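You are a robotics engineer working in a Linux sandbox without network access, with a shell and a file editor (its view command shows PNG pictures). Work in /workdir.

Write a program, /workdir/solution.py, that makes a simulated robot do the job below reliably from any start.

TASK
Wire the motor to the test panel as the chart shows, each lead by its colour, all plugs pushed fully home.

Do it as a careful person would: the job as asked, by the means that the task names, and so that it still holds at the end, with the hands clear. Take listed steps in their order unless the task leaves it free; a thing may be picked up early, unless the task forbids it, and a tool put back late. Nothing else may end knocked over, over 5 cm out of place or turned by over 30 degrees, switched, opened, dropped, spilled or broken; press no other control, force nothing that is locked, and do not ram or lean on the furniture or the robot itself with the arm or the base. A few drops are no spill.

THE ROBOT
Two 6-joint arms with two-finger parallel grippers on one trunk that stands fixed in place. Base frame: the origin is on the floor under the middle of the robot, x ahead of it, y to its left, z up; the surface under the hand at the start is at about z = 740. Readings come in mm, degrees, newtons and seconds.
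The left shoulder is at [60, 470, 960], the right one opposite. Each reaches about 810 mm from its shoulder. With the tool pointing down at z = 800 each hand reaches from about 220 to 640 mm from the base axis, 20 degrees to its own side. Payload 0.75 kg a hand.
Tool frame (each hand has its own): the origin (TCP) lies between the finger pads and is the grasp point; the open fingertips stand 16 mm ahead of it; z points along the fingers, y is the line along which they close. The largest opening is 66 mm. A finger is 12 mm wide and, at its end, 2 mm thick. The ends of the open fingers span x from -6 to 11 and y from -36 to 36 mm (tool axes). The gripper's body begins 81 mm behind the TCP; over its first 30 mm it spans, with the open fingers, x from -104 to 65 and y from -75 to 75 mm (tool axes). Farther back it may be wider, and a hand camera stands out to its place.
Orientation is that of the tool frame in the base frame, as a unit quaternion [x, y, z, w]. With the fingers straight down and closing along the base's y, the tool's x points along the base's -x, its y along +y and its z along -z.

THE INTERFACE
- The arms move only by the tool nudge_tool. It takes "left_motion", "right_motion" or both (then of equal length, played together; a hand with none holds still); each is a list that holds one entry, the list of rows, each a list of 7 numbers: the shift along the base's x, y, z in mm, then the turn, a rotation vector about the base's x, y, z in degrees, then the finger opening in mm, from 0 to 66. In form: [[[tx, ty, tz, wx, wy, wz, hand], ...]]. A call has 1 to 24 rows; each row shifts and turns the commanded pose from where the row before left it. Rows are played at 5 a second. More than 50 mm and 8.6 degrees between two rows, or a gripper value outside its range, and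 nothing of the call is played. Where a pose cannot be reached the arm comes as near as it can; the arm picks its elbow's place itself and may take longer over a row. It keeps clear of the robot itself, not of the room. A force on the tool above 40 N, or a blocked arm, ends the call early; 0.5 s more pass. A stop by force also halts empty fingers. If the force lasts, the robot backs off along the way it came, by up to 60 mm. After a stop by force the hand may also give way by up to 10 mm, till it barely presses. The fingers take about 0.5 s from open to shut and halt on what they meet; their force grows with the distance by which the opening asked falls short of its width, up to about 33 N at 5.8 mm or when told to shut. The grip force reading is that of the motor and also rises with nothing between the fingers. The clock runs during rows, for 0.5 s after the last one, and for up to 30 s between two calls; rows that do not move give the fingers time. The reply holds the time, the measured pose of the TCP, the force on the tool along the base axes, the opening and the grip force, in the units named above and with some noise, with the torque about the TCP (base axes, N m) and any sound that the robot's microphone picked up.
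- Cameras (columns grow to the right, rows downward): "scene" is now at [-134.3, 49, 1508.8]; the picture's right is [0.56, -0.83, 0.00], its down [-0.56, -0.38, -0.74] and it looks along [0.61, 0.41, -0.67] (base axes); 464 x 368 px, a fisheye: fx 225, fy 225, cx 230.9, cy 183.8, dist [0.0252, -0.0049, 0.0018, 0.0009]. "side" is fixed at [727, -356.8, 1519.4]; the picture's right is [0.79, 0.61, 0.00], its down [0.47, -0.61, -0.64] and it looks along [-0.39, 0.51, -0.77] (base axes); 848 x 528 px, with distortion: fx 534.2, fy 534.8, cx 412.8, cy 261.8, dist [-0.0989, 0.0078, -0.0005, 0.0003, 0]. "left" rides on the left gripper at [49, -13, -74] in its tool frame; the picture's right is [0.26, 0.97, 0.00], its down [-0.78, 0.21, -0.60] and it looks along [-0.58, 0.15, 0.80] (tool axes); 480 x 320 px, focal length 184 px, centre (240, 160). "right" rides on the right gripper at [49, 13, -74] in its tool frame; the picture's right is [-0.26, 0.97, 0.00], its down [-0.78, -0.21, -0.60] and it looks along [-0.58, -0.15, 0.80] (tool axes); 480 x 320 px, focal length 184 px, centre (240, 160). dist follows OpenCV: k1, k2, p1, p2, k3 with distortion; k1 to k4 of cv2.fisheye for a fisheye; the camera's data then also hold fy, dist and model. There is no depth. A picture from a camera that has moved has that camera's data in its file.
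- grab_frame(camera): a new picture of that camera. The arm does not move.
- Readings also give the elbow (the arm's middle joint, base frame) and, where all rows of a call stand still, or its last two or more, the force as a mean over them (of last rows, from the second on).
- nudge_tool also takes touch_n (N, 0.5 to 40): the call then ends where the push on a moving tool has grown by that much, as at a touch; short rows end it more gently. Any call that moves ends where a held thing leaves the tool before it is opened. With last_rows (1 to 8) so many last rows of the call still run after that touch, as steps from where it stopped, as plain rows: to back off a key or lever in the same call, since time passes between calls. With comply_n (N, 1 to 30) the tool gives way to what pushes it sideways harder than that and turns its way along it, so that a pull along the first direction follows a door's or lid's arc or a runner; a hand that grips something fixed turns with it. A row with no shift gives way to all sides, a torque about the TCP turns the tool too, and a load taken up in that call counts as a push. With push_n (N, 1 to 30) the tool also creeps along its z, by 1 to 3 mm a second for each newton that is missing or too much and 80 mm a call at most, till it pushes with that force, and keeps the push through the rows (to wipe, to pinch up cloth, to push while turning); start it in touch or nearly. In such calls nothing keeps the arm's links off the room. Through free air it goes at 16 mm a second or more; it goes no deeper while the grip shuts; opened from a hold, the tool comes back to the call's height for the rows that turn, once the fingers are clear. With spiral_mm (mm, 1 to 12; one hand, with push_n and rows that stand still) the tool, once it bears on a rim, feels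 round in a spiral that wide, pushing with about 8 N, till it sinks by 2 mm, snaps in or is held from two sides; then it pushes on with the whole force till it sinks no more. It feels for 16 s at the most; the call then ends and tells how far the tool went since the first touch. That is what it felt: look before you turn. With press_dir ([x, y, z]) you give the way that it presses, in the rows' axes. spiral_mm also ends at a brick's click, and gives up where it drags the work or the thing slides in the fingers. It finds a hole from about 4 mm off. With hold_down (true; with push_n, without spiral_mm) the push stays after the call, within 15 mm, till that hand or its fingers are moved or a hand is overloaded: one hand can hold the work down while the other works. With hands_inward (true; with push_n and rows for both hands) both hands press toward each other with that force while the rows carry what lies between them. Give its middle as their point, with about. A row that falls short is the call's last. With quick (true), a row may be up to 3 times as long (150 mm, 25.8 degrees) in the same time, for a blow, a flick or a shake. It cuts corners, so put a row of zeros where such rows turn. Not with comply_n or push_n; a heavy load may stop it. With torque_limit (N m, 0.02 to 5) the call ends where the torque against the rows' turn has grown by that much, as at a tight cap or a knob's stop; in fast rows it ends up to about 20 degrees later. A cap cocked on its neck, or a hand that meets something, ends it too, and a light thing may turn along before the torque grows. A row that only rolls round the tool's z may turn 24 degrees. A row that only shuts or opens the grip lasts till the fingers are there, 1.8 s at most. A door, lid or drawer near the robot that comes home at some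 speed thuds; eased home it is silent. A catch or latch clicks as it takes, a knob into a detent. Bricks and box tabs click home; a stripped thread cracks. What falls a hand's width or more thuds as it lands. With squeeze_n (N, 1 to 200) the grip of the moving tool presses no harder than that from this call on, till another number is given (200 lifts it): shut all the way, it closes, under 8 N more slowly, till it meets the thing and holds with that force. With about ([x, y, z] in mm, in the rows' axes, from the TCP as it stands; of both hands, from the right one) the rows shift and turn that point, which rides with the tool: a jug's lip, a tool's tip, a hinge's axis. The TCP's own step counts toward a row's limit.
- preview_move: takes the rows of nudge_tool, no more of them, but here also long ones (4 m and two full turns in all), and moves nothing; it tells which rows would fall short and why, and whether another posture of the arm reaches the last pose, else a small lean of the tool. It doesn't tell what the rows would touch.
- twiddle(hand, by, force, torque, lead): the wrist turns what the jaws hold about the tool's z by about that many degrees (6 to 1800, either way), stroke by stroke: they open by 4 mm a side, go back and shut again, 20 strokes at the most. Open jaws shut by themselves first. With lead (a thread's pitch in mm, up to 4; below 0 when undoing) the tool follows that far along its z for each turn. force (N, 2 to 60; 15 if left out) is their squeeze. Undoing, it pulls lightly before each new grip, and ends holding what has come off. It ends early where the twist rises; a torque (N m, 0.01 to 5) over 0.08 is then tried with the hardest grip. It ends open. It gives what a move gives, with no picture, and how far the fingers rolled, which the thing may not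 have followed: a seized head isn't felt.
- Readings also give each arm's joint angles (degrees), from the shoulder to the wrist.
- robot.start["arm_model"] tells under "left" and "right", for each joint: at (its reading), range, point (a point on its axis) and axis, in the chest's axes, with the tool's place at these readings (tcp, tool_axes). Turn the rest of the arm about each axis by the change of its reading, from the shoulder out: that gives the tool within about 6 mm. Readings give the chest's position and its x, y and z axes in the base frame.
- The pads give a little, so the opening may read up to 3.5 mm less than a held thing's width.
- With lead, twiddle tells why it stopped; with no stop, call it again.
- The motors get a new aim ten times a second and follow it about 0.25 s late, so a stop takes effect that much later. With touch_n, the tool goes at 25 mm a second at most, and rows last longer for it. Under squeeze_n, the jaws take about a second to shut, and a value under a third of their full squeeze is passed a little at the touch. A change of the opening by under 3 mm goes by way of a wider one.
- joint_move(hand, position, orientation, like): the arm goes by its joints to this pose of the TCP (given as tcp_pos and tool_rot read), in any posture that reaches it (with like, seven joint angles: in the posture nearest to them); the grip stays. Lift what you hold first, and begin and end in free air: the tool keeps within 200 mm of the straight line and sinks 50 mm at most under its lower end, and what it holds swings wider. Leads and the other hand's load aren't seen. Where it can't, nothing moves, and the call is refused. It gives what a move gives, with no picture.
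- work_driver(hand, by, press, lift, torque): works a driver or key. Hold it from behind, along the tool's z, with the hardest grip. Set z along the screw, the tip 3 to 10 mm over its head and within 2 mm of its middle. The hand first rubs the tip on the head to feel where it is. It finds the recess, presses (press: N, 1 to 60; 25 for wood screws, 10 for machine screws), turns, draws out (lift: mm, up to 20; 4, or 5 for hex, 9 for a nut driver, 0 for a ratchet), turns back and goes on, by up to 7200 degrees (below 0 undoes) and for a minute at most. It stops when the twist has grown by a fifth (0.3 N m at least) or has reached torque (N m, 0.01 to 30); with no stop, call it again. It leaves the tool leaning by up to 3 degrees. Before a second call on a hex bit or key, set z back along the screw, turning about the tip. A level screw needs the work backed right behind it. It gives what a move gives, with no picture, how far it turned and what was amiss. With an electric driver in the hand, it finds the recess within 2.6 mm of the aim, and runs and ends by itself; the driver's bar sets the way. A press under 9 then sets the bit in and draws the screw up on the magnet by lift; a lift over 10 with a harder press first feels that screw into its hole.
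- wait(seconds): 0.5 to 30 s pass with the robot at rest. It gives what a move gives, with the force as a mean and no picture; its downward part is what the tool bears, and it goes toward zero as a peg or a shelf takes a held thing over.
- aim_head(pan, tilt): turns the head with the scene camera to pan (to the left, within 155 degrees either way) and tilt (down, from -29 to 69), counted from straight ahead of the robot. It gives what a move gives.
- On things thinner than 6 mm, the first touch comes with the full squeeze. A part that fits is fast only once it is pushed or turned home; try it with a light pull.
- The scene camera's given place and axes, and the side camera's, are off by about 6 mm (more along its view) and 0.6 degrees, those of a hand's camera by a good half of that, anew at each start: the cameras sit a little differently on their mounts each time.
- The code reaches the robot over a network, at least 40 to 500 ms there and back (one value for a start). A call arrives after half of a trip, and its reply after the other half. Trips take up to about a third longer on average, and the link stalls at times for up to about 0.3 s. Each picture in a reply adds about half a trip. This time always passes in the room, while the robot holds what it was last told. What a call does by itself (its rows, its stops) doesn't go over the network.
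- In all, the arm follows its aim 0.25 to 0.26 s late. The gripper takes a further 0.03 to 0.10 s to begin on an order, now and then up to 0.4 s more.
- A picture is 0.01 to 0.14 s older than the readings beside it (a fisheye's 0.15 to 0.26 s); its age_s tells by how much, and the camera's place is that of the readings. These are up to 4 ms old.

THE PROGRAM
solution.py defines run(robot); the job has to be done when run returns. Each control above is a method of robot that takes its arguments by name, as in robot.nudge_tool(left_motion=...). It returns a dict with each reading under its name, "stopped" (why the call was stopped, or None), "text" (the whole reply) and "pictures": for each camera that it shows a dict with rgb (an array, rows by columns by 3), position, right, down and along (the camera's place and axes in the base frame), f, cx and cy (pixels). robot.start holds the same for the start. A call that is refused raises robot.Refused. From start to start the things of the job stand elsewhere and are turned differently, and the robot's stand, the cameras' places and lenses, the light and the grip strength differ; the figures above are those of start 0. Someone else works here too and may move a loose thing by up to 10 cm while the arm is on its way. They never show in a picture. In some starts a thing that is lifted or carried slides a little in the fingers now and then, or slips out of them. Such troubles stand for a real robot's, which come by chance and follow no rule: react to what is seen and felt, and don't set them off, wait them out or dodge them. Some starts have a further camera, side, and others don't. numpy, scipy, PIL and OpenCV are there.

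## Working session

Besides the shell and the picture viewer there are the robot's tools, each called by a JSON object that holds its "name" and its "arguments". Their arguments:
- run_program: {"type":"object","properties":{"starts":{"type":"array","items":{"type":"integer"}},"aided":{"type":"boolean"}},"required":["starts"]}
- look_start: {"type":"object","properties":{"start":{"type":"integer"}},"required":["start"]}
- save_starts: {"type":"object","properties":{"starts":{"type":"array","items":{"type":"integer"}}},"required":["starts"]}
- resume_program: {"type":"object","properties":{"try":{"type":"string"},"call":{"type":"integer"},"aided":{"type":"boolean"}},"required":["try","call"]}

Start 0 reads:
clock: 0.0
left_tcp_pos: [348.2, 231.3, 1041.7]
left_tool_rot: [0.001, 1.0, 0.003, -0.005]
left_force: [0.5, 0.1, -0.5]
left_wrist_torque: [-0.02, -0.05, -0.01]
left_width: 66.0
left_grasp_force: 0.1
left_joint angles: [39.6, 3.4, 0.0, 89.4, 0.1, 87.9, 39.4]
left_elbow: [119.1, 421.0, 1255.9]
right_tcp_pos: [338.6, -102.2, 976.5]
right_tool_rot: [-0.001, 1.0, -0.004, -0.003]
right_force: [0.3, 0.6, 0.1]
right_wrist_torque: [0.03, 0.0, 0.03]
right_width: 66.0
right_grasp_force: 0.0
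right_joint angles: [52.8, 21.8, 0.0, 75.9, 0.1, 82.9, 52.7]
right_elbow: [161.2, -337.2, 1216.0]
chest position: [0.1, -0.0, 960.2]
chest axes: [[1.0, -0.0002, 0.0], [0.0002, 1.0, 0.0], [0.0, 0.0, 1.0]]
head pan, tilt: [34.0, 42.4]
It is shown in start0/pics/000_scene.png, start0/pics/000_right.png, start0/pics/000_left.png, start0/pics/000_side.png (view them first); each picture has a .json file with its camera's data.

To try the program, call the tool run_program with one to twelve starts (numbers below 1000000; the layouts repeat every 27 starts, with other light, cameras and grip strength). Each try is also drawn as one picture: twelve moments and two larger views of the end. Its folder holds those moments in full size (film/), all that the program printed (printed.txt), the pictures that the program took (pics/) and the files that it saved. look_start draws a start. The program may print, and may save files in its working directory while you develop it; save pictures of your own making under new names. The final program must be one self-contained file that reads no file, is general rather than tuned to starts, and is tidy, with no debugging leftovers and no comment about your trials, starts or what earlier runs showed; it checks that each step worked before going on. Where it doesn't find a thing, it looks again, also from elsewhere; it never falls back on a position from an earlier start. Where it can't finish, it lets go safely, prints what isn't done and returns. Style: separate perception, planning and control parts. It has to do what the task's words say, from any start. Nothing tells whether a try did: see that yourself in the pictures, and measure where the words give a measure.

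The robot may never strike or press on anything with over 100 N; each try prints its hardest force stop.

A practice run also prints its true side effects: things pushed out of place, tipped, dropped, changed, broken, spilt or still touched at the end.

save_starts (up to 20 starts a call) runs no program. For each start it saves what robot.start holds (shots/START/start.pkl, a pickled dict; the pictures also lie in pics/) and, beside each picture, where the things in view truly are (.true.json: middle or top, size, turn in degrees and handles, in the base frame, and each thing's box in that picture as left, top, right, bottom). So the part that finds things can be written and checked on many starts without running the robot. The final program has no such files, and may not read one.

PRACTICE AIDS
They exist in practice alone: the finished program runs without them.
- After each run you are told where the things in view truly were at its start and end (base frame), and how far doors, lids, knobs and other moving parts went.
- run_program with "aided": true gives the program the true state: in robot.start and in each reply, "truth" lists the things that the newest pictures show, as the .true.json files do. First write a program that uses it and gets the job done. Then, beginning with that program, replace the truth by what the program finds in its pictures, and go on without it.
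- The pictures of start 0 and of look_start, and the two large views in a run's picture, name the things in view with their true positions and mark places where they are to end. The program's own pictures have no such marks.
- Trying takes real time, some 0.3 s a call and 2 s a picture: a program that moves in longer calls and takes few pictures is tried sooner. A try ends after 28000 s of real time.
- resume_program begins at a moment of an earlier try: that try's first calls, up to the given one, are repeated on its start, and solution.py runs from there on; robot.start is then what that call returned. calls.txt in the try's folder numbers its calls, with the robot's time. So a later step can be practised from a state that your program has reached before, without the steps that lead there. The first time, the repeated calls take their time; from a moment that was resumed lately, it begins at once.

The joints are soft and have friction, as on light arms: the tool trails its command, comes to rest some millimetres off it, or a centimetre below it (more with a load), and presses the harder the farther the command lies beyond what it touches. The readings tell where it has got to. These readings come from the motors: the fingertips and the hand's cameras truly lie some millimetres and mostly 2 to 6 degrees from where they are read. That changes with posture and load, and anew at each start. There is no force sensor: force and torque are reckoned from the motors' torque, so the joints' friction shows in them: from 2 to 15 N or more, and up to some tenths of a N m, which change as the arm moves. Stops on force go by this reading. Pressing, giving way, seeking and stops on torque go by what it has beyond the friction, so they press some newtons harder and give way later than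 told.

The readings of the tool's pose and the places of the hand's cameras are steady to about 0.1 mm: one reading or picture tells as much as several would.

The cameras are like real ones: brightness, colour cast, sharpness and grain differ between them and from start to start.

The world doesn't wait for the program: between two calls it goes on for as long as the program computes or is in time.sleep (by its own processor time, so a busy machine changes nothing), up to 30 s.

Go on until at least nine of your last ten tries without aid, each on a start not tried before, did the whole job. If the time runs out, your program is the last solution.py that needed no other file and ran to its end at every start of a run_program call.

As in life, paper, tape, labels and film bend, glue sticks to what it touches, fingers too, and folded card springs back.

```bash
cd /workdir; ls -laR . | head -60; cat start0/pics/*.json; nproc; free -g; python3 -c "import cv2,numpy,scipy;print(cv2.__version__,numpy.__version__,scipy.__version__)"
```

```text
.:
total 16
drwxr-xr-x  4 agent agent 4096 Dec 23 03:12 .
drwxr-xr-x 22 root  root  4096 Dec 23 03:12 ..
drwxr-xr-x  2 agent agent 4096 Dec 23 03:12 pics
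drwxr-xr-x  3 agent agent 4096 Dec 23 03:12 start0

./pics:
total 8
drwxr-xr-x 2 agent agent 4096 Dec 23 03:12 .
drwxr-xr-x 4 agent agent 4096 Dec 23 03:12 ..

./start0:
total 12
drwxr-xr-x 3 agent agent 4096 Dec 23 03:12 .
drwxr-xr-x 4 agent agent 4096 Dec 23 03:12 ..
drwxr-xr-x 2 agent agent 4096 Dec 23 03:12 pics

./start0/pics:
total 1356
drwxr-xr-x 2 agent agent   4096 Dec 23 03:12 .
drwxr-xr-x 3 agent agent   4096 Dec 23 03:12 ..
-rw-r--r-- 1 agent agent    195 Jan  1  1970 000_left.json
-rw-r--r-- 1 agent agent 224317 Jan  1  1970 000_left.png
-rw-r--r-- 1 agent agent    198 Jan  1  1970 000_right.json
-rw-r--r-- 1 agent agent 211832 Jan  1  1970 000_right.png
-rw-r--r-- 1 agent agent    272 Jan  1  1970 000_scene.json
-rw-r--r-- 1 agent agent 241125 Jan  1  1970 000_scene.png
-rw-r--r-- 1 agent agent    275 Jan  1  1970 000_side.json
-rw-r--r-- 1 agent agent 681069 Jan  1  1970 000_side.png
{"position": [300.4, 217.9, 1116.5], "right": [-0.2547, 0.967, 0.0102], "down": [0.7822, 0.1999, 0.5901], "along": [0.5687, 0.1582, -0.8073], "f": 184.0, "cx": 240.0, "cy": 160.0, "age_s": 0.037}{"position": [290.2, -88.3, 1051.0], "right": [0.2534, 0.9673, -0.0094], "down": [0.7807, -0.1987, 0.5925], "along": [0.5713, -0.1575, -0.8055], "f": 184.0, "cx": 240.0, "cy": 160.0, "age_s": 0.037}{"position": [-134.3, 49.0, 1508.8], "right": [0.5591, -0.8291, 0.0], "down": [-0.5594, -0.3772, -0.7381], "along": [0.6119, 0.4126, -0.6747], "f": 225.0, "cx": 230.9, "cy": 183.8, "fy": 225.0, "dist": [0.0252, -0.0049, 0.0018, 0.0009], "model": "fisheye", "age_s": 0.198}{"position": [727.0, -356.8, 1519.4], "right": [0.7931, 0.6091, 0.0], "down": [0.4677, -0.6089, -0.6408], "along": [-0.3903, 0.5082, -0.7677], "f": 534.2, "cx": 412.8, "cy": 261.8, "fy": 534.8, "dist": [-0.0989, 0.0078, -0.0005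, 0.0003, 0], "model": "radial", "age_s": 0.043}2
               total        used        free      shared  buff/cache   available
Mem:               3           0           3           0           0           3
Swap:              0           0           0
4.12.0 2.3.5 1.16.1
```

View /workdir/start0/pics/000_scene.png

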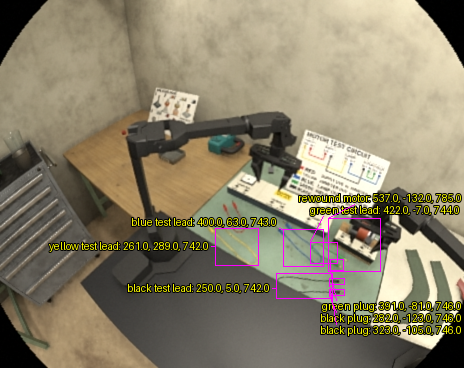

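View /workdir/start0/pics/000_side.png

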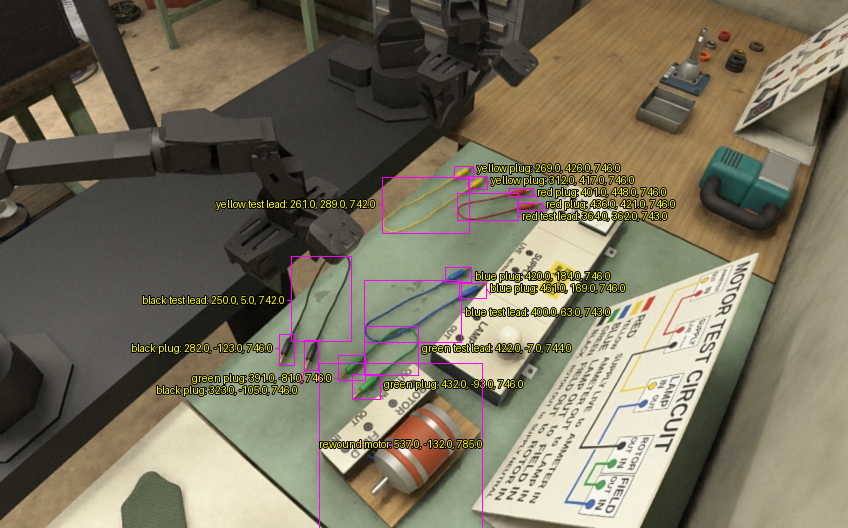

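View /workdir/start0/pics/000_left.png

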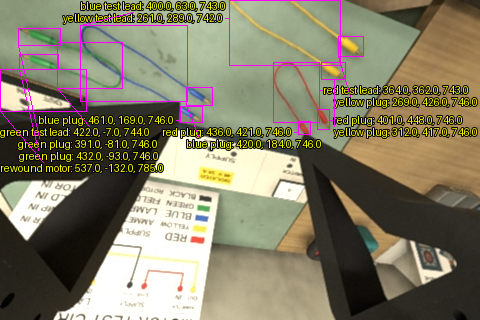

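View /workdir/start0/pics/000_right.png

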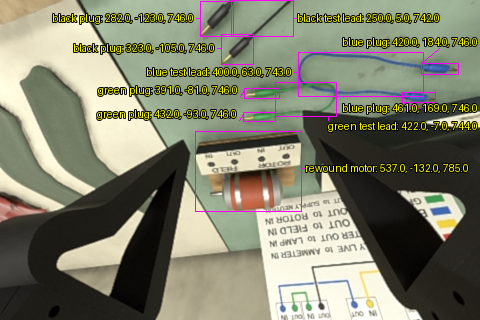

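{"name": "save_starts", "arguments": {"starts": [0,1,2,3,4,5,6,7,8,9,10,11,12,13,14,15,16,17,18,19]}}

```text
shots/0: start.pkl, pics/000_scene.true.json, pics/000_right.true.json, pics/000_left.true.json, pics/000_side.true.json
shots/1: start.pkl, pics/000_scene.true.json, pics/000_right.true.json, pics/000_left.true.json, pics/000_side.true.json
shots/2: start.pkl, pics/000_scene.true.json, pics/000_right.true.json, pics/000_left.true.json, pics/000_side.true.json
shots/3: start.pkl, pics/000_scene.true.json, pics/000_right.true.json, pics/000_left.true.json, pics/000_side.true.json
shots/4: start.pkl, pics/000_scene.true.json, pics/000_right.true.json, pics/000_left.true.json, pics/000_side.true.json
shots/5: start.pkl, pics/000_scene.true.json, pics/000_right.true.json, pics/000_left.true.json, pics/000_side.true.json
shots/6: start.pkl, pics/000_scene.true.json, pics/000_right.true.json, pics/000_left.true.json, pics/000_side.true.json
shots/7: start.pkl, pics/000_scene.true.json, pics/000_right.true.json, pics/000_left.true.json, pics/000_side.true.json
shots/8: start.pkl, pics/000_scene.true.json, pics/000_right.true.json, pics/000_left.true.json, pics/000_side.true.json
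shots/9: start.pkl, pics/000_scene.true.json, pics/000_right.true.json, pics/000_left.true.json, pics/000_side.true.json
shots/10: start.pkl, pics/000_scene.true.json, pics/000_right.true.json, pics/000_left.true.json, pics/000_side.true.json
shots/11: start.pkl, pics/000_scene.true.json, pics/000_right.true.json, pics/000_left.true.json, pics/000_side.true.json
shots/12: start.pkl, pics/000_scene.true.json, pics/000_right.true.json, pics/000_left.true.json, pics/000_side.true.json
shots/13: start.pkl, pics/000_scene.true.json, pics/000_right.true.json, pics/000_left.true.json, pics/000_side.true.json
shots/14: start.pkl, pics/000_scene.true.json, pics/000_right.true.json, pics/000_left.true.json, pics/000_side.true.json
shots/15: start.pkl, pics/000_scene.true.json, pics/000_right.true.json, pics/000_left.true.json, pics/000_side.true.json
shots/16: start.pkl, pics/000_scene.true.json, pics/000_right.true.json, pics/000_left.true.json, pics/000_side.true.json
shots/17: start.pkl, pics/000_scene.true.json, pics/000_right.true.json, pics/000_left.true.json, pics/000_side.true.json
shots/18: start.pkl, pics/000_scene.true.json, pics/000_right.true.json, pics/000_left.true.json, pics/000_side.true.json
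shots/19: start.pkl, pics/000_scene.true.json, pics/000_right.true.json, pics/000_left.true.json, pics/000_side.true.json
```

{"name": "save_starts", "arguments": {"starts": [20,21,22,23,24,25,26]}}

```text
shots/20: start.pkl, pics/000_scene.true.json, pics/000_right.true.json, pics/000_left.true.json, pics/000_side.true.json
shots/21: start.pkl, pics/000_scene.true.json, pics/000_right.true.json, pics/000_left.true.json, pics/000_side.true.json
shots/22: start.pkl, pics/000_scene.true.json, pics/000_right.true.json, pics/000_left.true.json, pics/000_side.true.json
shots/23: start.pkl, pics/000_scene.true.json, pics/000_right.true.json, pics/000_left.true.json, pics/000_side.true.json
shots/24: start.pkl, pics/000_scene.true.json, pics/000_right.true.json, pics/000_left.true.json, pics/000_side.true.json
shots/25: start.pkl, pics/000_scene.true.json, pics/000_right.true.json, pics/000_left.true.json, pics/000_side.true.json
shots/26: start.pkl, pics/000_scene.true.json, pics/000_right.true.json, pics/000_left.true.json, pics/000_side.true.json
```

```bash
cd /workdir; ls shots/0 shots/0/pics; cat shots/0/pics/000_side.true.json; echo; python3 -c "
import pickle
s=pickle.load(open('shots/0/start.pkl','rb'))
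for k,v in s.items():
    if k!='pictures': print(k,':',v)
print({k:{a:(b if a!='rgb' else b.shape) for a,b in v.items()} for k,v in s['pictures'].items()})
"
```

```text
shots/0:
pics
start.pkl

shots/0/pics:
000_left.json
000_left.png
000_left.true.json
000_right.json
000_right.png
000_right.true.json
000_scene.json
000_scene.png
000_scene.true.json
000_side.json
000_side.png
000_side.true.json
{"time_s": 0.0, "things": [{"name": "red test lead", "centre": [364.0, 362.0, 743.0], "corners": [[421.0, 401.0, 746.0], [385.0, 427.0, 746.0], [321.0, 330.0, 742.0], [346.0, 314.0, 742.0]], "top_z": 746.0, "box": [457, 193, 518, 220]}, {"name": "red plug", "centre": [401.0, 448.0, 746.0], "size": [12.0, 12.0, 56.0], "yaw": 142.0, "tilt": 90, "foot_top_z": [740.0, 752.0], "box": [509, 188, 533, 196]}, {"name": "red plug", "centre": [436.0, 421.0, 746.0], "size": [12.0, 12.0, 56.0], "yaw": -32.0, "tilt": 90, "foot_top_z": [740.0, 752.0], "box": [517, 203, 542, 210]}, {"name": "yellow test lead", "centre": [261.0, 289.0, 742.0], "corners": [[306.0, 391.0, 746.0], [263.0, 401.0, 746.0], [225.0, 202.0, 742.0], [255.0, 195.0, 742.0]], "top_z": 746.0, "box": [382, 177, 469, 233]}, {"name": "yellow plug", "centre": [269.0, 426.0, 746.0], "size": [12.0, 12.0, 56.0], "yaw": 167.0, "tilt": 90, "foot_top_z": [740.0, 752.0], "box": [454, 166, 473, 179]}, {"name": "yellow plug", "centre": [312.0, 417.0, 746.0], "size": [12.0, 12.0, 56.0], "yaw": -12.0, "tilt": 90, "foot_top_z": [740.0, 752.0], "box": [468, 176, 487, 189]}, {"name": "blue test lead", "centre": [400.0, 63.0, 743.0], "corners": [[452.0, 144.0, 746.0], [412.0, 159.0, 746.0], [356.0, -5.0, 742.0], [388.0, -17.0, 742.0]], "top_z": 746.0, "box": [364, 280, 461, 342]}, {"name": "blue plug", "centre": [420.0, 184.0, 746.0], "size":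 [12.0, 12.0, 56.0], "yaw": -19.0, "tilt": 90, "foot_top_z": [740.0, 752.0], "box": [445, 267, 471, 282]}, {"name": "blue plug", "centre": [461.0, 169.0, 746.0], "size": [12.0, 12.0, 56.0], "yaw": -22.0, "tilt": 90, "foot_top_z": [740.0, 752.0], "box": [459, 283, 486, 298]}, {"name": "green test lead", "centre": [422.0, -7.0, 744.0], "corners": [[443.0, 27.0, 742.0], [414.0, 35.0, 742.0], [394.0, -55.0, 747.0], [434.0, -67.0, 746.0]], "top_z": 747.0, "box": [364, 326, 418, 375]}, {"name": "green plug", "centre": [391.0, -81.0, 746.0], "size": [12.0, 12.0, 56.0], "yaw": -34.0, "tilt": 88, "foot_top_z": [739.0, 754.0], "box": [338, 355, 365, 380]}, {"name": "green plug", "centre": [432.0, -93.0, 746.0], "size": [12.0, 12.0, 56.0], "yaw": -6.0, "tilt": 90, "foot_top_z": [740.0, 752.0], "box": [352, 374, 380, 399]}, {"name": "black test lead", "centre": [250.0, 5.0, 742.0], "corners": [[312.0, -81.0, 746.0], [228.0, 92.0, 742.0], [201.0, 75.0, 742.0], [272.0, -99.0, 746.0]], "top_z": 746.0, "box": [291, 256, 351, 341]}, {"name": "black plug", "centre": [282.0, -123.0, 746.0], "size": [12.0, 12.0, 56.0], "yaw": -156.0, "tilt": 90, "foot_top_z": [740.0, 752.0], "box": [279, 334, 294, 365]}, {"name": "black plug", "centre": [323.0, -105.0, 746.0], "size": [12.0, 12.0, 56.0], "yaw": -156.0, "tilt": 90, "foot_top_z": [740.0, 752.0], "box": [304, 340, 318, 370]}, {"name": "rewound motor", "centre": [537.0, -132.0, 785.0], "size": [190.0, 140.0, 90.0], "yaw": -96.0, "tilt": 0, "foot_top_z": [740.0, 830.0], "box": [319, 363, 482, 529]}]}
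stopped : None
text : clock: 0.0
left_tcp_pos: [348.2, 231.3, 1041.7]
left_tool_rot: [0.001, 1.0, 0.003, -0.005]
left_force: [0.5, 0.1, -0.5]
left_wrist_torque: [-0.02, -0.05, -0.01]
left_width: 66.0
left_grasp_force: 0.1
left_joint angles: [39.6, 3.4, 0.0, 89.4, 0.1, 87.9, 39.4]
left_elbow: [119.1, 421.0, 1255.9]
right_tcp_pos: [338.6, -102.2, 976.5]
right_tool_rot: [-0.001, 1.0, -0.004, -0.003]
right_force: [0.3, 0.6, 0.1]
right_wrist_torque: [0.03, 0.0, 0.03]
right_width: 66.0
right_grasp_force: 0.0
right_joint angles: [52.8, 21.8, 0.0, 75.9, 0.1, 82.9, 52.7]
right_elbow: [161.2, -337.2, 1216.0]
chest position: [0.1, -0.0, 960.2]
chest axes: [[1.0, -0.0002, 0.0], [0.0002, 1.0, 0.0], [0.0, 0.0, 1.0]]
head pan, tilt: [34.0, 42.4]
clock : 0.0
left_tcp_pos : [348.2, 231.3, 1041.7]
left_tool_rot : [0.001, 1.0, 0.003, -0.005]
left_force : [0.5, 0.1, -0.5]
left_wrist_torque : [-0.02, -0.05, -0.01]
left_width : 66.0
left_grasp_force : 0.1
left_joint angles : [39.6, 3.4, 0.0, 89.4, 0.1, 87.9, 39.4]
left_elbow : [119.1, 421.0, 1255.9]
right_tcp_pos : [338.6, -102.2, 976.5]
right_tool_rot : [-0.001, 1.0, -0.004, -0.003]
right_force : [0.3, 0.6, 0.1]
right_wrist_torque : [0.03, 0.0, 0.03]
right_width : 66.0
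right_grasp_force : 0.0
right_joint angles : [52.8, 21.8, 0.0, 75.9, 0.1, 82.9, 52.7]
right_elbow : [161.2, -337.2, 1216.0]
chest position : [0.1, -0.0, 960.2]
chest axes : [[1.0, -0.0002, 0.0], [0.0002, 1.0, 0.0], [0.0, 0.0, 1.0]]
head pan, tilt : [34.0, 42.4]
arm_model : {'left': {'at': [39.6, 3.37, 0.0, 89.43, 0.09, 87.94, 39.45], 'range': [[-175.0, 175.0], [-104.0, 70.0], [0.0, 0.0], [2.0, 178.0], [-175.0, 175.0], [-105.0, 126.0], [-175.0, 175.0]], 'point': [[60.0, 470.0, -48.0], [60.0, 470.0, 0.0], [60.0, 470.0, 0.0], [119.4, 420.9, 296.0], [273.3, 293.5, 286.2], [350.3, 229.8, 281.3], [349.1, 230.6, 176.6]], 'axis': [[0.0, 0.0, -1.0], [0.6374, 0.7705, 0.0], [0.0, 0.0, 0.0], [0.6374, 0.7705, 0.0], [-0.7696, 0.6367, 0.0489], [0.6374, 0.7705, -0.0016], [0.011, -0.007, 0.9999]], 'slides': [False, False, False, False, False, False, False], 'tcp': [348.2, 231.3, 81.6], 'tool_axes': [[-0.9999, 0.0018, 0.0102], [0.0019, 1.0, 0.007], [-0.0102, 0.007, -0.9999]]}, 'right': {'at': [52.84, 21.78, 0.0, 75.94, 0.07, 82.94, 52.67], 'range': [[-175.0, 175.0], [-104.0, 70.0], [0.0, 0.0], [2.0, 178.0], [-175.0, 175.0], [-105.0, 126.0], [-175.0, 175.0]], 'point': [[60.0, -470.0, -48.1], [60.0, -470.0, 0.0], [60.0, -470.0, 0.0], [160.7, -337.2, 256.5], [280.4, -179.3, 229.6], [340.2, -100.3, 216.2], [339.4, -101.2, 111.4]], 'axis': [[0.0, 0.0, 1.0], [-0.7969, 0.6041, 0.0], [0.0, 0.0, 0.0], [-0.7969, 0.6041, 0.0], [0.5986, 0.7897, -0.1343], [-0.7968, 0.6042, 0.0012], [-0.008, -0.0085, -0.9999]], 'slides': [False, False, False, False, False, False, False], 'tcp': [338.7, -102.0, 16.4], 'tool_axes': [[-1.0, -0.002, 0.0072], [-0.0021, 1.0, -0.0085], [-0.0072, -0.0085, -0.9999]]}}
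{'scene': {'position': array([-134.3,   49. , 1508.8]), 'right': array([ 0.5591, -0.8291,  0.    ]), 'down': array([-0.5594, -0.3772, -0.7381]), 'along': array([ 0.6119,  0.4126, -0.6747]), 'f': 225.0, 'cx': 230.9, 'cy': 183.8, 'fy': 225.0, 'dist': array([ 0.0252, -0.0049,  0.0018,  0.0009]), 'model': 'fisheye', 'age_s': 0.198, 'rgb': (368, 464, 3)}, 'right': {'position': array([ 290.2,  -88.3, 1051. ]), 'right': array([ 0.2534,  0.9673, -0.0094]), 'down': array([ 0.7807, -0.1987,  0.5925]), 'along': array([ 0.5713, -0.1575, -0.8055]), 'f': 184.0, 'cx': 240.0, 'cy': 160.0, 'age_s': 0.037, 'rgb': (320, 480, 3)}, 'left': {'position': array([ 300.4,  217.9, 1116.5]), 'right': array([-0.2547,  0.967 ,  0.0102]), 'down': array([0.7822, 0.1999, 0.5901]), 'along': array([ 0.5687,  0.1582, -0.8073]), 'f': 184.0, 'cx': 240.0, 'cy': 160.0, 'age_s': 0.037, 'rgb': (320, 480, 3)}, 'side': {'position': array([ 727. , -356.8, 1519.4]), 'right': array([0.7931, 0.6091, 0.    ]), 'down': array([ 0.4677, -0.6089, -0.6408]), 'along': array([-0.3903,  0.5082, -0.7677]), 'f': 534.2, 'cx': 412.8, 'cy': 261.8, 'fy': 534.8, 'dist': array([-0.0989,  0.0078, -0.0005,  0.0003,  0.    ]), 'model': 'radial', 'age_s': 0.043, 'rgb': (528, 848, 3)}}
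```

```bash
cd /workdir; pip list 2>/dev/null; which gcc g++ cc clang; python3 --version; lscpu | head -40
```

```text
Python 3.13.15which: no gcc in (/usr/local/sbin:/usr/local/bin:/usr/sbin:/usr/bin:/sbin:/bin)
which: no g++ in (/usr/local/sbin:/usr/local/bin:/usr/sbin:/usr/bin:/sbin:/bin)
which: no cc in (/usr/local/sbin:/usr/local/bin:/usr/sbin:/usr/bin:/sbin:/bin)
which: no clang in (/usr/local/sbin:/usr/local/bin:/usr/sbin:/usr/bin:/sbin:/bin)
bash: lscpu: command not found
```

```bash
cd /workdir; mkdir -p tmp; cat > mont.py <<'E'
import cv2, numpy as np, sys
def mont(files, cols, out, scale=1, labels=None):
    ims=[cv2.imread(f) if isinstance(f,str) else f for f in files]
    ims=[cv2.resize(i,None,fx=scale,fy=scale,interpolation=cv2.INTER_CUBIC if scale>1 else cv2.INTER_AREA) if scale!=1 else i.copy() for i in ims]
    h=max(i.shape[0] for i in ims); w=max(i.shape[1] for i in ims)
    rows=(len(ims)+cols-1)//cols
    M=np.zeros((rows*h,cols*w,3),np.uint8)
    for k,i in enumerate(ims):
        if labels is not None: cv2.putText(i,str(labels[k]),(3,14),0,0.5,(255,0,255),1)
        M[(k//cols)*h:(k//cols)*h+i.shape[0],(k%cols)*w:(k%cols)*w+i.shape[1]]=i
    cv2.imwrite(out,M)
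if __name__=='__main__':
    import os
    mont(sys.argv[4:],int(sys.argv[1]),sys.argv[3],float(sys.argv[2]),[os.path.basename(f) for f in sys.argv[4:]])
E
python3 mont.py 1 2 tmp/a.png shots/0/pics/000_side.png; python3 mont.py 2 1 tmp/b.png shots/{1,2,3,4,5,6}/pics/000_side.png; python3 -c "help('modules')" 2>/dev/null | tail -90
```

```text
Please wait a moment while I gather a list of all available modules...

OpenGL              _statistics         fileinput           resource
PIL                 _string             fnmatch             rlcompleter
__future__          _strptime           fractions           robot_link
__hello__           _struct             fsspec              runpy
__phello__          _suggestions        ftplib              sched
_abc                _symtable           functools           scipy
_aix_support        _sysconfig          gc                  secrets
_android_support    _sysconfigdata__linux_x86_64-linux-gnu genericpath         select
_apple_support      _testbuffer         getopt              selectors
_ast                _testcapi           getpass             shelve
_asyncio            _testclinic         gettext             shlex
_bisect             _testclinic_limited glfw                shutil
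_blake2             _testexternalinspection glob                signal
_bz2                _testimportmultiple graphlib            site
_codecs             _testinternalcapi   grp                 smtplib
_codecs_cn          _testlimitedcapi    gzip                socket
_codecs_hk          _testmultiphase     hashlib             socketserver
_codecs_iso2022     _testsinglephase    heapq               sqlite3
_codecs_jp          _thread             hmac                sre_compile
_codecs_kr          _threading_local    html                sre_constants
_codecs_tw          _tokenize           http                sre_parse
_collections        _tracemalloc        idlelib             ssl
_collections_abc    _typing             imaplib             stat
_colorize           _uuid               importlib           statistics
_compat_pickle      _warnings           importlib_resources string
_compression        _weakref            inspect             stringprep
_contextvars        _weakrefset         io                  struct
_csv                _xxtestfuzz         ipaddress           subprocess
_ctypes             _zoneinfo           itertools           symtable
_ctypes_test        abc                 json                sys
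_curses             absl                keyword             sysconfig
_curses_panel       antigravity         linecache           syslog
_datetime           argparse            locale              tabnanny
_dbm                array               logging             tarfile
_decimal            ast                 lzma                tempfile
_elementtree        asyncio             mailbox             termios
_functools          atexit              marshal             test
_gdbm               base64              math                textwrap
_hashlib            bdb                 mimetypes           this
_heapq              binascii            mmap                threading
_imp                bisect              modulefinder        time
_interpchannels     builtins            mont                timeit
_interpqueues       bz2                 mujoco              tkinter
_interpreters       cProfile            multiprocessing     token
_io                 calendar            netrc               tokenize
_ios_support        cmath               ntpath              tomllib
_json               cmd                 nturl2path          trace
_locale             code                numbers             traceback
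_lsprof             codecs              numpy               tracemalloc
_lzma               codeop              opcode              tty
_markupbase         collections         operator            turtle
_md5                colorsys            optparse            turtledemo
_multibytecodec     compileall          os                  types
_multiprocessing    concurrent          pathlib             typing
_opcode             configparser        pdb                 typing_extensions
_opcode_metadata    contextlib          pickle              unicodedata
_operator           contextvars         pickletools         unittest
_osx_support        copy                pkgutil             urllib
_pickle             copyreg             platform            uuid
_posixshmem         csv                 plistlib            venv
_posixsubprocess    ctypes              poplib              warnings
_py_abc             curses              posix               wave
_pydatetime         cv2                 posixpath           weakref
_pydecimal          dataclasses         pprint              webbrowser
_pyio               datetime            profile             wsgiref
_pylong             dbm                 pstats              xml
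_pyrepl             decimal             pty                 xmlrpc
_queue              difflib             pwd                 xxlimited
_random             dis                 py_compile          xxlimited_35
_sha1               doctest             pyclbr              xxsubtype
_sha2               email               pydoc               zipapp
_sha3               encodings           pydoc_data          zipfile
_signal             ensurepip           pyexpat             zipimport
_sitebuiltins       enum                queue               zipp
_socket             errno               quopri              zlib
_sqlite3            etils               random              zoneinfo
_sre                faulthandler        re                  
_ssl                fcntl               readline            
_stat               filecmp             reprlib             

Enter any module name to get more help.  Or, type "modules spam" to search
for modules whose name or summary contain the string "spam".
```

View /workdir/tmp/a.png

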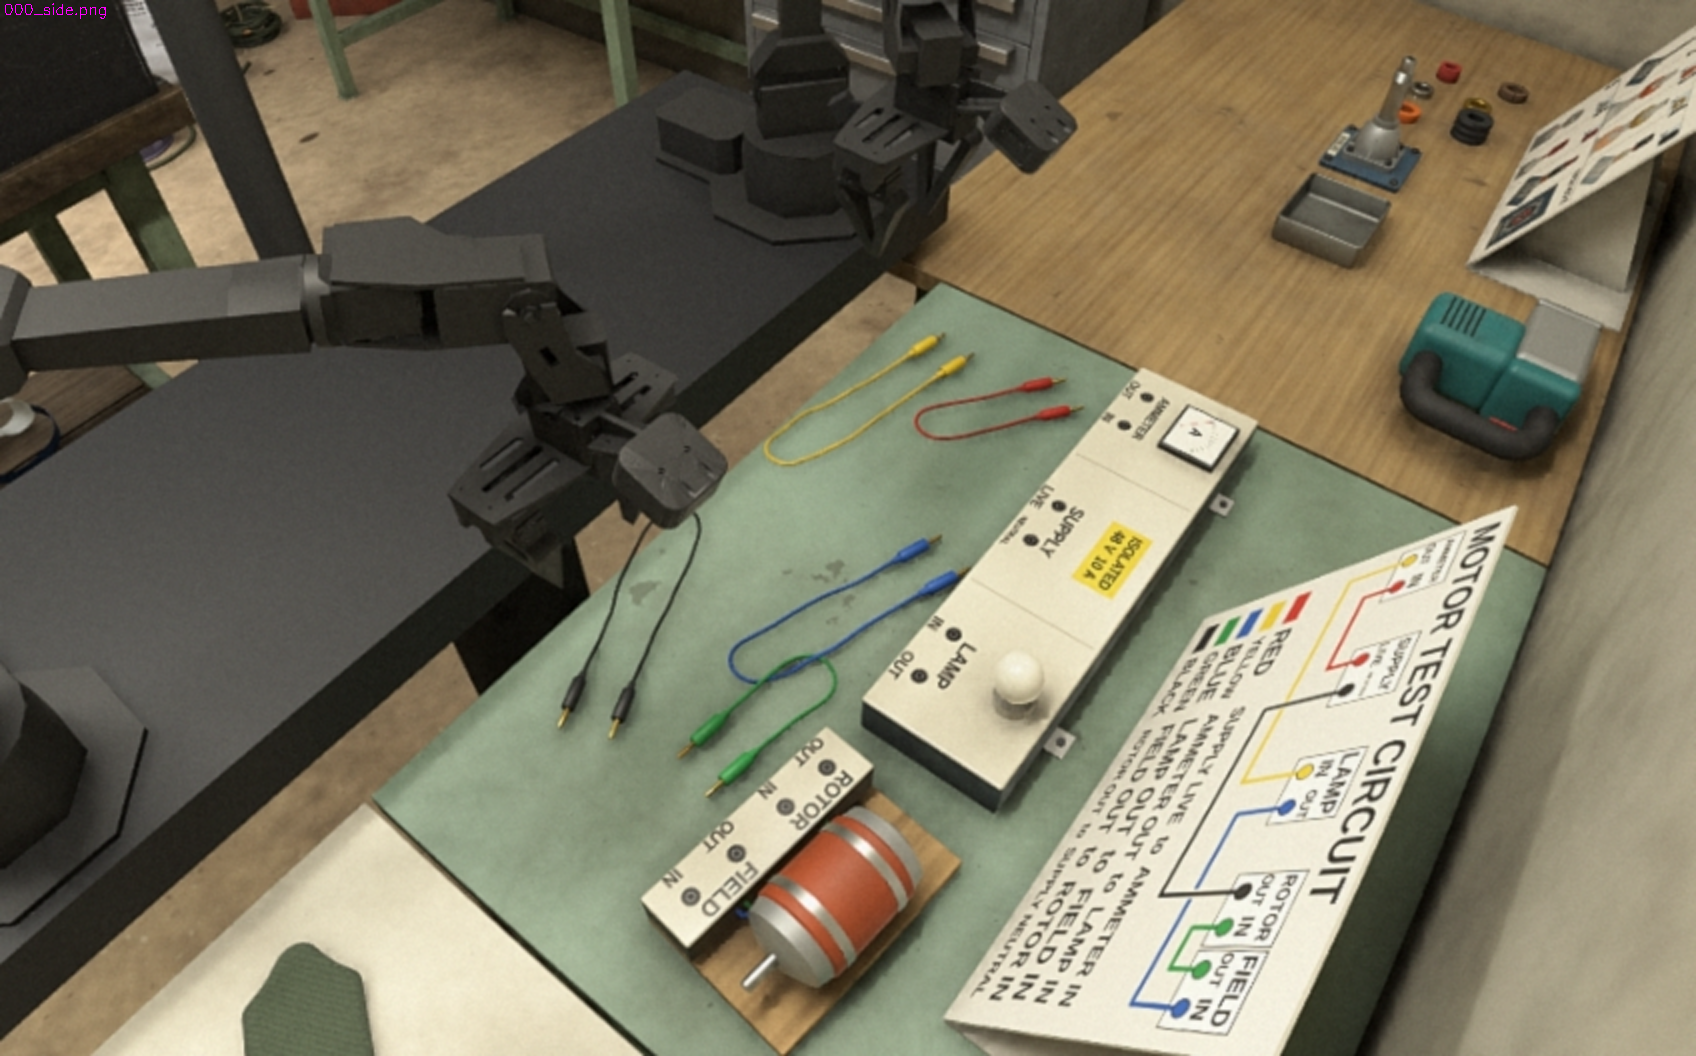

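View /workdir/tmp/b.png

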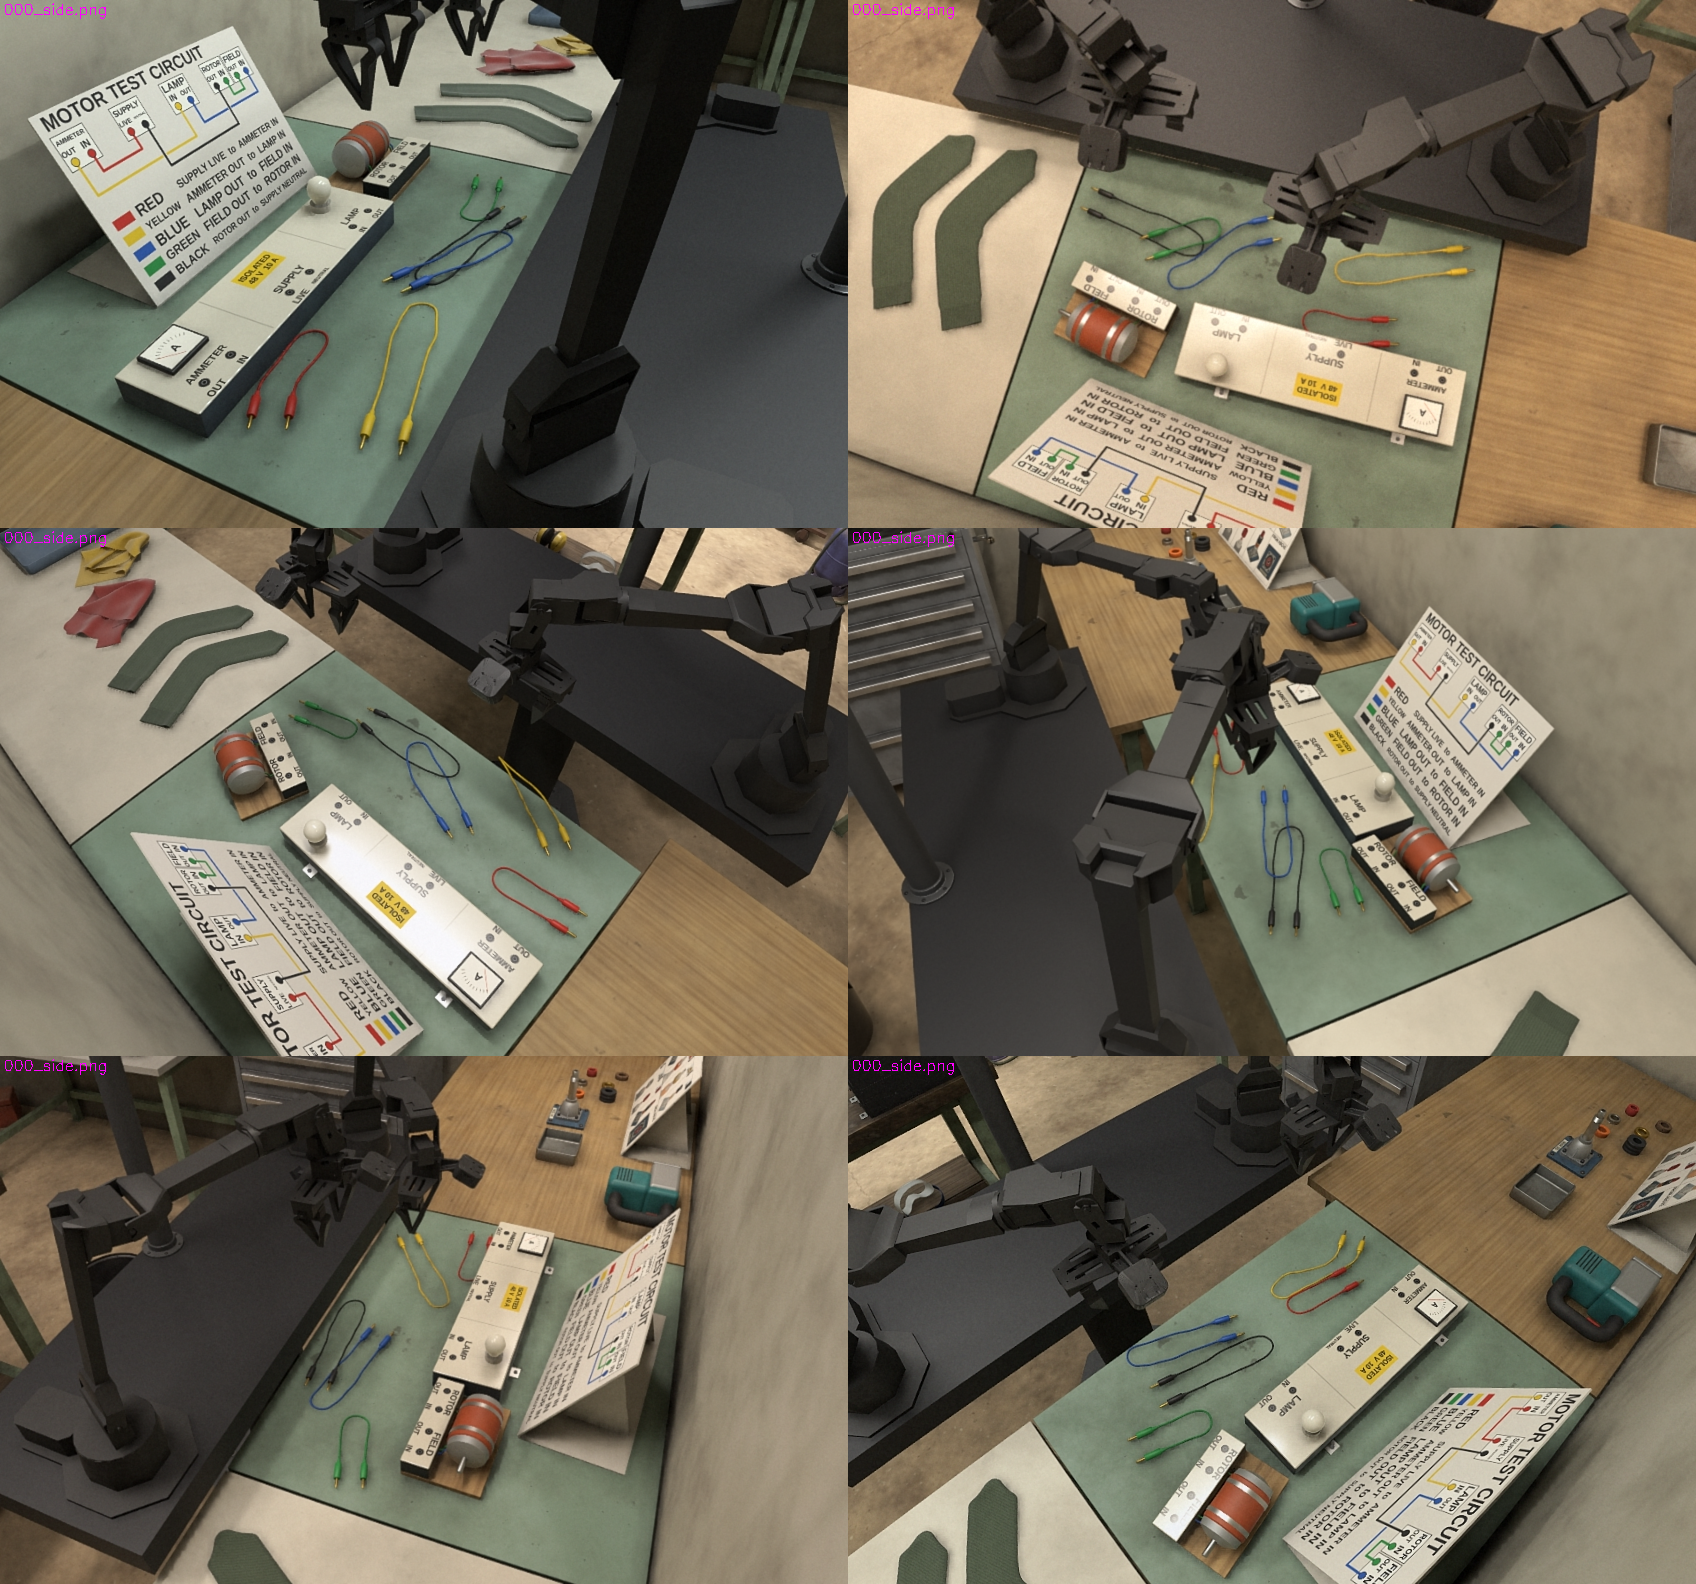

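```bash
cd /workdir; python3 mont.py 3 0.75 tmp/a.png shots/{7,8,9,10,11,12,13,14,15,16,17,18}/pics/000_side.png; python3 mont.py 3 0.75 tmp/b.png shots/{19,20,21,22,23,24,25,26}/pics/000_side.png
python3 - <<'E'
import json,glob,pickle
for s in range(27):
    T={}
    for f in glob.glob(f'shots/{s}/pics/*.true.json'):
        for t in json.load(open(f))['things']:
            T[(t['name'],tuple(t.get('centre',t.get('top',[]))))]=t
    st=pickle.load(open(f'shots/{s}/start.pkl','rb'))
    print(s,st['left_tcp_pos'],st['right_tcp_pos'],st['head pan, tilt'],st['chest position'],st['arm_model']['left']['point'][1])
    print('   ',' | '.join(f"{k[0][:3]} {int(k[1][0])},{int(k[1][1])},{int(k[1][2])}"+(f" y{t['yaw']}" if 'motor' in k[0] else '')+(f" t{t['tilt']}" if t['tilt'] not in(0,90) else '') for k,t in sorted(T.items()) if 'lead' not in k[0]))
E
```

```text
0 [348.2, 231.3, 1041.7] [338.6, -102.2, 976.5] [34.0, 42.4] [0.1, -0.0, 960.2] [60.0, 470.0, 0.0]
    bla 282,-123,746 | bla 323,-105,746 | blu 420,184,746 | blu 461,169,746 | gre 391,-81,746 t88 | gre 432,-93,746 | red 401,448,746 | red 436,421,746 | rew 537,-132,785 y-96.0 | yel 269,426,746 | yel 312,417,746
1 [322.3, 266.3, 1096.4] [343.2, -85.9, 1040.2] [-4.1, 50.5] [-0.0, 0.0, 959.9] [60.0, 470.0, 0.0]
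    bla 250,-76,746 | bla 291,-90,746 | blu 331,146,748 t85 | blu 367,135,746 t89 | gre 314,-184,746 | gre 357,-175,746 | red 370,421,746 | red 410,439,746 | rew 536,-127,785 y-89.0 | yel 233,397,746 | yel 275,408,746
2 [328.8, 131.3, 1025.8] [265.1, -117.8, 1090.7] [9.7, 51.2] [0.1, -0.0, 960.0] [60.0, 470.0, 0.0]
    bla 270,-282,746 | bla 314,-289,746 | blu 246,30,746 | blu 286,50,746 | gre 326,-162,746 t88 | gre 362,-140,746 | red 375,290,746 | red 418,301,746 | rew 500,-179,785 y-100.0 | yel 209,399,746 | yel 250,415,746
3 [347.0, 68.9, 975.3] [438.7, -289.4, 997.5] [-7.0, 32.7] [0.0, 0.0, 960.1] [60.0, 470.0, 0.0]
    bla 385,-224,746 | bla 431,-218,746 | blu 457,85,746 | blu 494,59,746 | gre 471,-349,746 | gre 513,-336,746 | red 459,327,746 | red 503,333,746 | rew 651,-297,785 y-109.0 | yel 356,238,746 | yel 393,214,746
4 [339.1, 100.5, 1013.9] [312.6, -167.1, 1092.4] [-22.3, 64.6] [-0.1, -0.0, 960.1] [60.0, 470.0, 0.0]
    bla 327,-233,746 | bla 366,-253,746 | blu 431,51,746 | blu 472,35,746 t89 | gre 447,-242,746 | gre 490,-250,746 | red 409,286,746 | red 452,277,746 | rew 598,-248,785 y-84.0 | yel 339,209,746 | yel 379,189,746
5 [340.1, 97.5, 975.8] [266.3, -114.2, 1074.5] [25.4, 68.8] [0.1, -0.2, 959.9] [60.0, 470.0, 0.0]
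    bla 210,-152,746 | bla 253,-147,746 t89 | blu 269,-10,746 | blu 313,-18,746 | gre 349,-333,746 | gre 391,-318,746 | red 378,359,746 | red 422,363,746 | rew 519,-201,785 y-91.0 | yel 226,289,746 | yel 261,316,746
6 [391.4, 295.2, 1087.6] [350.3, -51.3, 1024.6] [26.5, 55.5] [-0.0, -0.0, 960.0] [60.0, 470.0, 0.0]
    bla 372,-56,746 | bla 415,-66,746 | blu 345,119,746 | blu 386,103,746 | gre 429,-147,746 | gre 471,-159,746 | red 422,383,746 | red 466,375,746 | rew 620,-115,785 y-76.0 | yel 364,451,746 | yel 403,470,746
7 [343.2, 88.5, 1025.5] [330.8, -125.6, 1017.4] [0.5, 42.0] [-0.2, 0.1, 960.2] [60.0, 470.0, 0.0]
    bla 338,-315,746 | bla 379,-330,746 | blu 296,-2,746 | blu 336,15,746 | gre 380,-170,746 t88 | gre 422,-184,746 | red 401,351,746 | red 439,328,746 | rew 569,-202,785 y-86.0 | yel 249,343,746 | yel 293,340,746
8 [353.6, 10.7, 974.6] [336.3, -248.9, 1088.7] [3.5, 38.6] [0.0, 0.1, 960.0] [60.0, 470.0, 0.0]
    bla 332,-349,746 | bla 373,-334,746 | blu 448,-121,746 | blu 488,-102,746 | gre 420,-308,746 | gre 464,-302,746 | red 462,211,746 | red 505,201,746 | rew 599,-334,785 y-95.0 | yel 309,217,746 | yel 351,230,746
9 [340.2, 99.8, 1027.6] [311.6, -169.2, 1056.1] [16.4, 34.4] [0.0, 0.0, 959.8] [60.0, 470.0, 0.0]
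    bla 295,-272,746 | bla 339,-265,746 | blu 441,0,746 | blu 484,11,746 | gre 441,-192,746 | gre 484,-201,746 | red 481,238,746 | red 482,258,746 | rew 602,-214,785 y-87.0 | yel 322,230,746 | yel 364,245,746
10 [288.0, 35.8, 1046.2] [331.3, -255.2, 1033.8] [-26.1, 68.8] [-0.0, 0.0, 960.1] [60.0, 470.0, 0.0]
    bla 273,-295,746 | bla 314,-304,746 | blu 384,103,746 | blu 422,80,746 | gre 407,-215,746 | gre 449,-225,746 | red 390,202,746 | red 434,199,746 | rew 581,-274,785 y-83.0 | yel 302,197,746 | yel 338,221,746
11 [357.8, 216.8, 1017.0] [345.4, -75.0, 1006.8] [13.7, 60.0] [0.1, 0.1, 959.9] [60.0, 470.0, 0.0]
    bla 293,-87,746 | bla 337,-81,746 | blu 316,103,746 | blu 360,108,746 | gre 411,-68,746 | gre 454,-78,746 | red 440,365,746 | red 484,365,746 | rew 624,-122,785 y-78.0 | yel 345,318,746 | yel 386,334,746
12 [324.9, 142.0, 1052.4] [342.5, -88.6, 1000.9] [32.2, 54.1] [0.1, -0.0, 960.1] [60.0, 470.0, 0.0]
    bla 209,-164,746 | bla 257,-150,749 t87 | blu 337,44,746 | blu 374,20,746 | gre 362,-130,746 | gre 403,-144,746 | red 311,384,746 | red 353,398,746 | rew 525,-171,785 y-102.0 | yel 265,264,746 | yel 300,291,746
13 [299.8, 189.5, 1091.5] [343.3, -87.2, 1012.2] [39.9, 64.1] [0.2, 0.1, 959.9] [60.0, 470.0, 0.0]
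    bla 203,-156,746 t88 | bla 262,-155,746 | blu 305,91,746 t89 | blu 341,65,746 | gre 343,-99,746 | gre 382,-119,746 | red 308,329,746 | red 352,327,746 | rew 498,-115,785 y-95.0 | yel 351,462,746 | yel 392,478,746
14 [344.7, 80.6, 1030.6] [427.1, -292.2, 1025.1] [4.4, 48.2] [-0.1, 0.1, 960.1] [60.0, 470.0, 0.0]
    bla 368,-364,746 | bla 409,-380,746 | blu 486,-38,746 | blu 529,-39,746 | gre 397,-236,746 | gre 437,-252,746 | red 428,170,746 | red 466,191,746 | rew 591,-254,785 y-86.0 | yel 421,298,746 | yel 463,285,746
15 [381.7, 171.2, 976.2] [325.2, -140.4, 1018.0] [9.8, 48.6] [-0.2, -0.1, 960.0] [60.0, 470.0, 0.0]
    bla 327,-136,746 | bla 364,-113,746 | blu 384,109,746 | blu 422,130,746 | gre 440,-199,746 | gre 484,-198,746 | red 415,391,746 | red 455,373,746 | rew 603,-190,785 y-107.0 | yel 298,309,746 | yel 338,292,746
16 [387.4, 156.8, 975.4] [327.2, -135.1, 1012.9] [8.4, 31.1] [-0.1, 0.0, 960.0] [60.0, 470.0, 0.0]
    bla 346,-169,746 | bla 399,-174,746 | blu 411,11,746 t89 | blu 466,-58,749 | gre 406,-337,746 | gre 450,-338,746 | red 418,293,746 | red 453,265,746 | rew 608,-212,785 y-104.0 | yel 360,374,746 | yel 402,387,746
17 [276.4, 87.6, 1062.3] [313.6, -165.8, 1102.8] [9.3, 68.8] [-0.1, -0.0, 960.0] [60.0, 470.0, 0.0]
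    bla 324,-378,746 | bla 368,-381,746 | blu 328,-23,746 | blu 367,-3,746 | gre 417,-270,746 t89 | gre 460,-279,746 | red 429,259,746 | red 469,240,746 | rew 581,-263,785 y-94.0 | yel 313,191,746 | yel 357,192,746
18 [346.9, 71.6, 1020.2] [378.9, -322.6, 1000.4] [-14.6, 25.6] [-0.1, -0.1, 959.9] [60.0, 470.0, 0.0]
    bla 356,-311,746 | bla 399,-316,746 | blu 524,-84,746 | blu 561,-108,746 | gre 497,-380,746 | gre 539,-391,746 | red 465,104,746 | red 504,125,746 | rew 659,-326,785 y-78.0 | yel 422,247,746 | yel 466,244,746
19 [351.5, 42.1, 1011.1] [302.8, -183.6, 1098.5] [-22.3, 68.8] [0.2, -0.0, 960.1] [60.0, 470.0, 0.0]
    bla 285,-203,746 | bla 329,-214,746 | blu 418,98,746 | blu 450,69,746 | gre 376,-316,746 | gre 416,-298,746 | red 389,223,746 | red 431,233,746 | rew 558,-299,785 y-109.0 | yel 277,287,746 | yel 315,309,746
20 [339.9, 101.5, 1044.4] [374.8, -283.4, 1079.1] [-20.5, 39.1] [-0.1, -0.2, 959.9] [60.0, 470.0, 0.0]
    bla 255,-361,746 | bla 298,-371,746 | blu 347,-96,746 | blu 390,-88,746 | gre 342,-221,746 | gre 386,-221,746 | red 394,164,746 | red 415,167,746 | rew 575,-253,785 y-97.0 | yel 268,178,746 | yel 311,191,746
21 [322.8, 145.2, 1003.5] [359.3, -213.9, 1057.6] [5.9, 41.6] [-0.0, -0.0, 959.8] [60.0, 470.0, 0.0]
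    bla 256,-303,746 | bla 300,-302,746 | blu 378,115,746 | blu 421,127,746 | gre 389,-290,746 | gre 432,-292,746 | red 418,342,746 | red 459,327,746 | rew 550,-212,785 y-81.0 | yel 279,353,746 | yel 322,361,746
22 [324.9, 141.4, 996.8] [339.5, -98.5, 976.2] [-2.1, 53.5] [-0.1, 0.0, 960.0] [60.0, 470.0, 0.0]
    bla 225,-263,746 | bla 267,-277,746 | blu 357,149,746 | blu 393,136,746 | gre 311,-174,746 | gre 352,-159,746 | red 330,373,746 | red 374,368,746 | rew 494,-175,785 y-81.0 | yel 238,283,746 | yel 282,288,746
23 [334.4, 116.2, 1015.1] [266.9, -114.0, 1072.4] [-18.7, 65.9] [0.1, -0.1, 960.1] [60.0, 470.0, 0.0]
    bla 306,-181,746 | bla 334,-191,746 | blu 441,113,746 | blu 471,129,746 | gre 455,-196,746 | gre 497,-209,746 | red 413,229,746 | red 454,243,746 | yel 299,209,746 | yel 343,215,746
24 [322.3, 146.4, 1000.8] [341.6, -94.0, 1046.3] [-7.1, 60.6] [-0.2, -0.1, 960.0] [60.0, 470.0, 0.0]
    bla 297,-269,746 | bla 340,-275,746 | blu 402,57,746 | blu 440,80,746 | gre 412,-185,746 | gre 454,-198,746 | red 464,314,746 | red 498,342,746 | rew 576,-158,785 y-91.0 | yel 347,415,746 | yel 380,387,746
25 [393.4, 143.9, 975.7] [269.8, -106.0, 1072.9] [-22.3, 48.2] [0.1, 0.0, 960.1] [60.0, 470.0, 0.0]
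    bla 371,-331,746 | bla 408,-306,746 | blu 435,-3,746 | blu 469,25,746 | gre 451,-198,746 | gre 495,-202,746 | red 422,246,746 | red 465,255,746 | yel 305,214,746 | yel 346,229,746
26 [351.7, 40.7, 975.4] [336.6, -249.0, 1056.9] [-24.0, 56.7] [-0.1, -0.1, 960.1] [60.0, 470.0, 0.0]
    bla 398,-386,746 | bla 436,-364,746 | blu 389,-75,746 | blu 430,-90,746 | gre 461,-264,746 | gre 497,-289,746 | red 398,163,746 | red 441,168,746 | rew 655,-334,785 y-91.0 | yel 375,255,746 | yel 419,255,746
```

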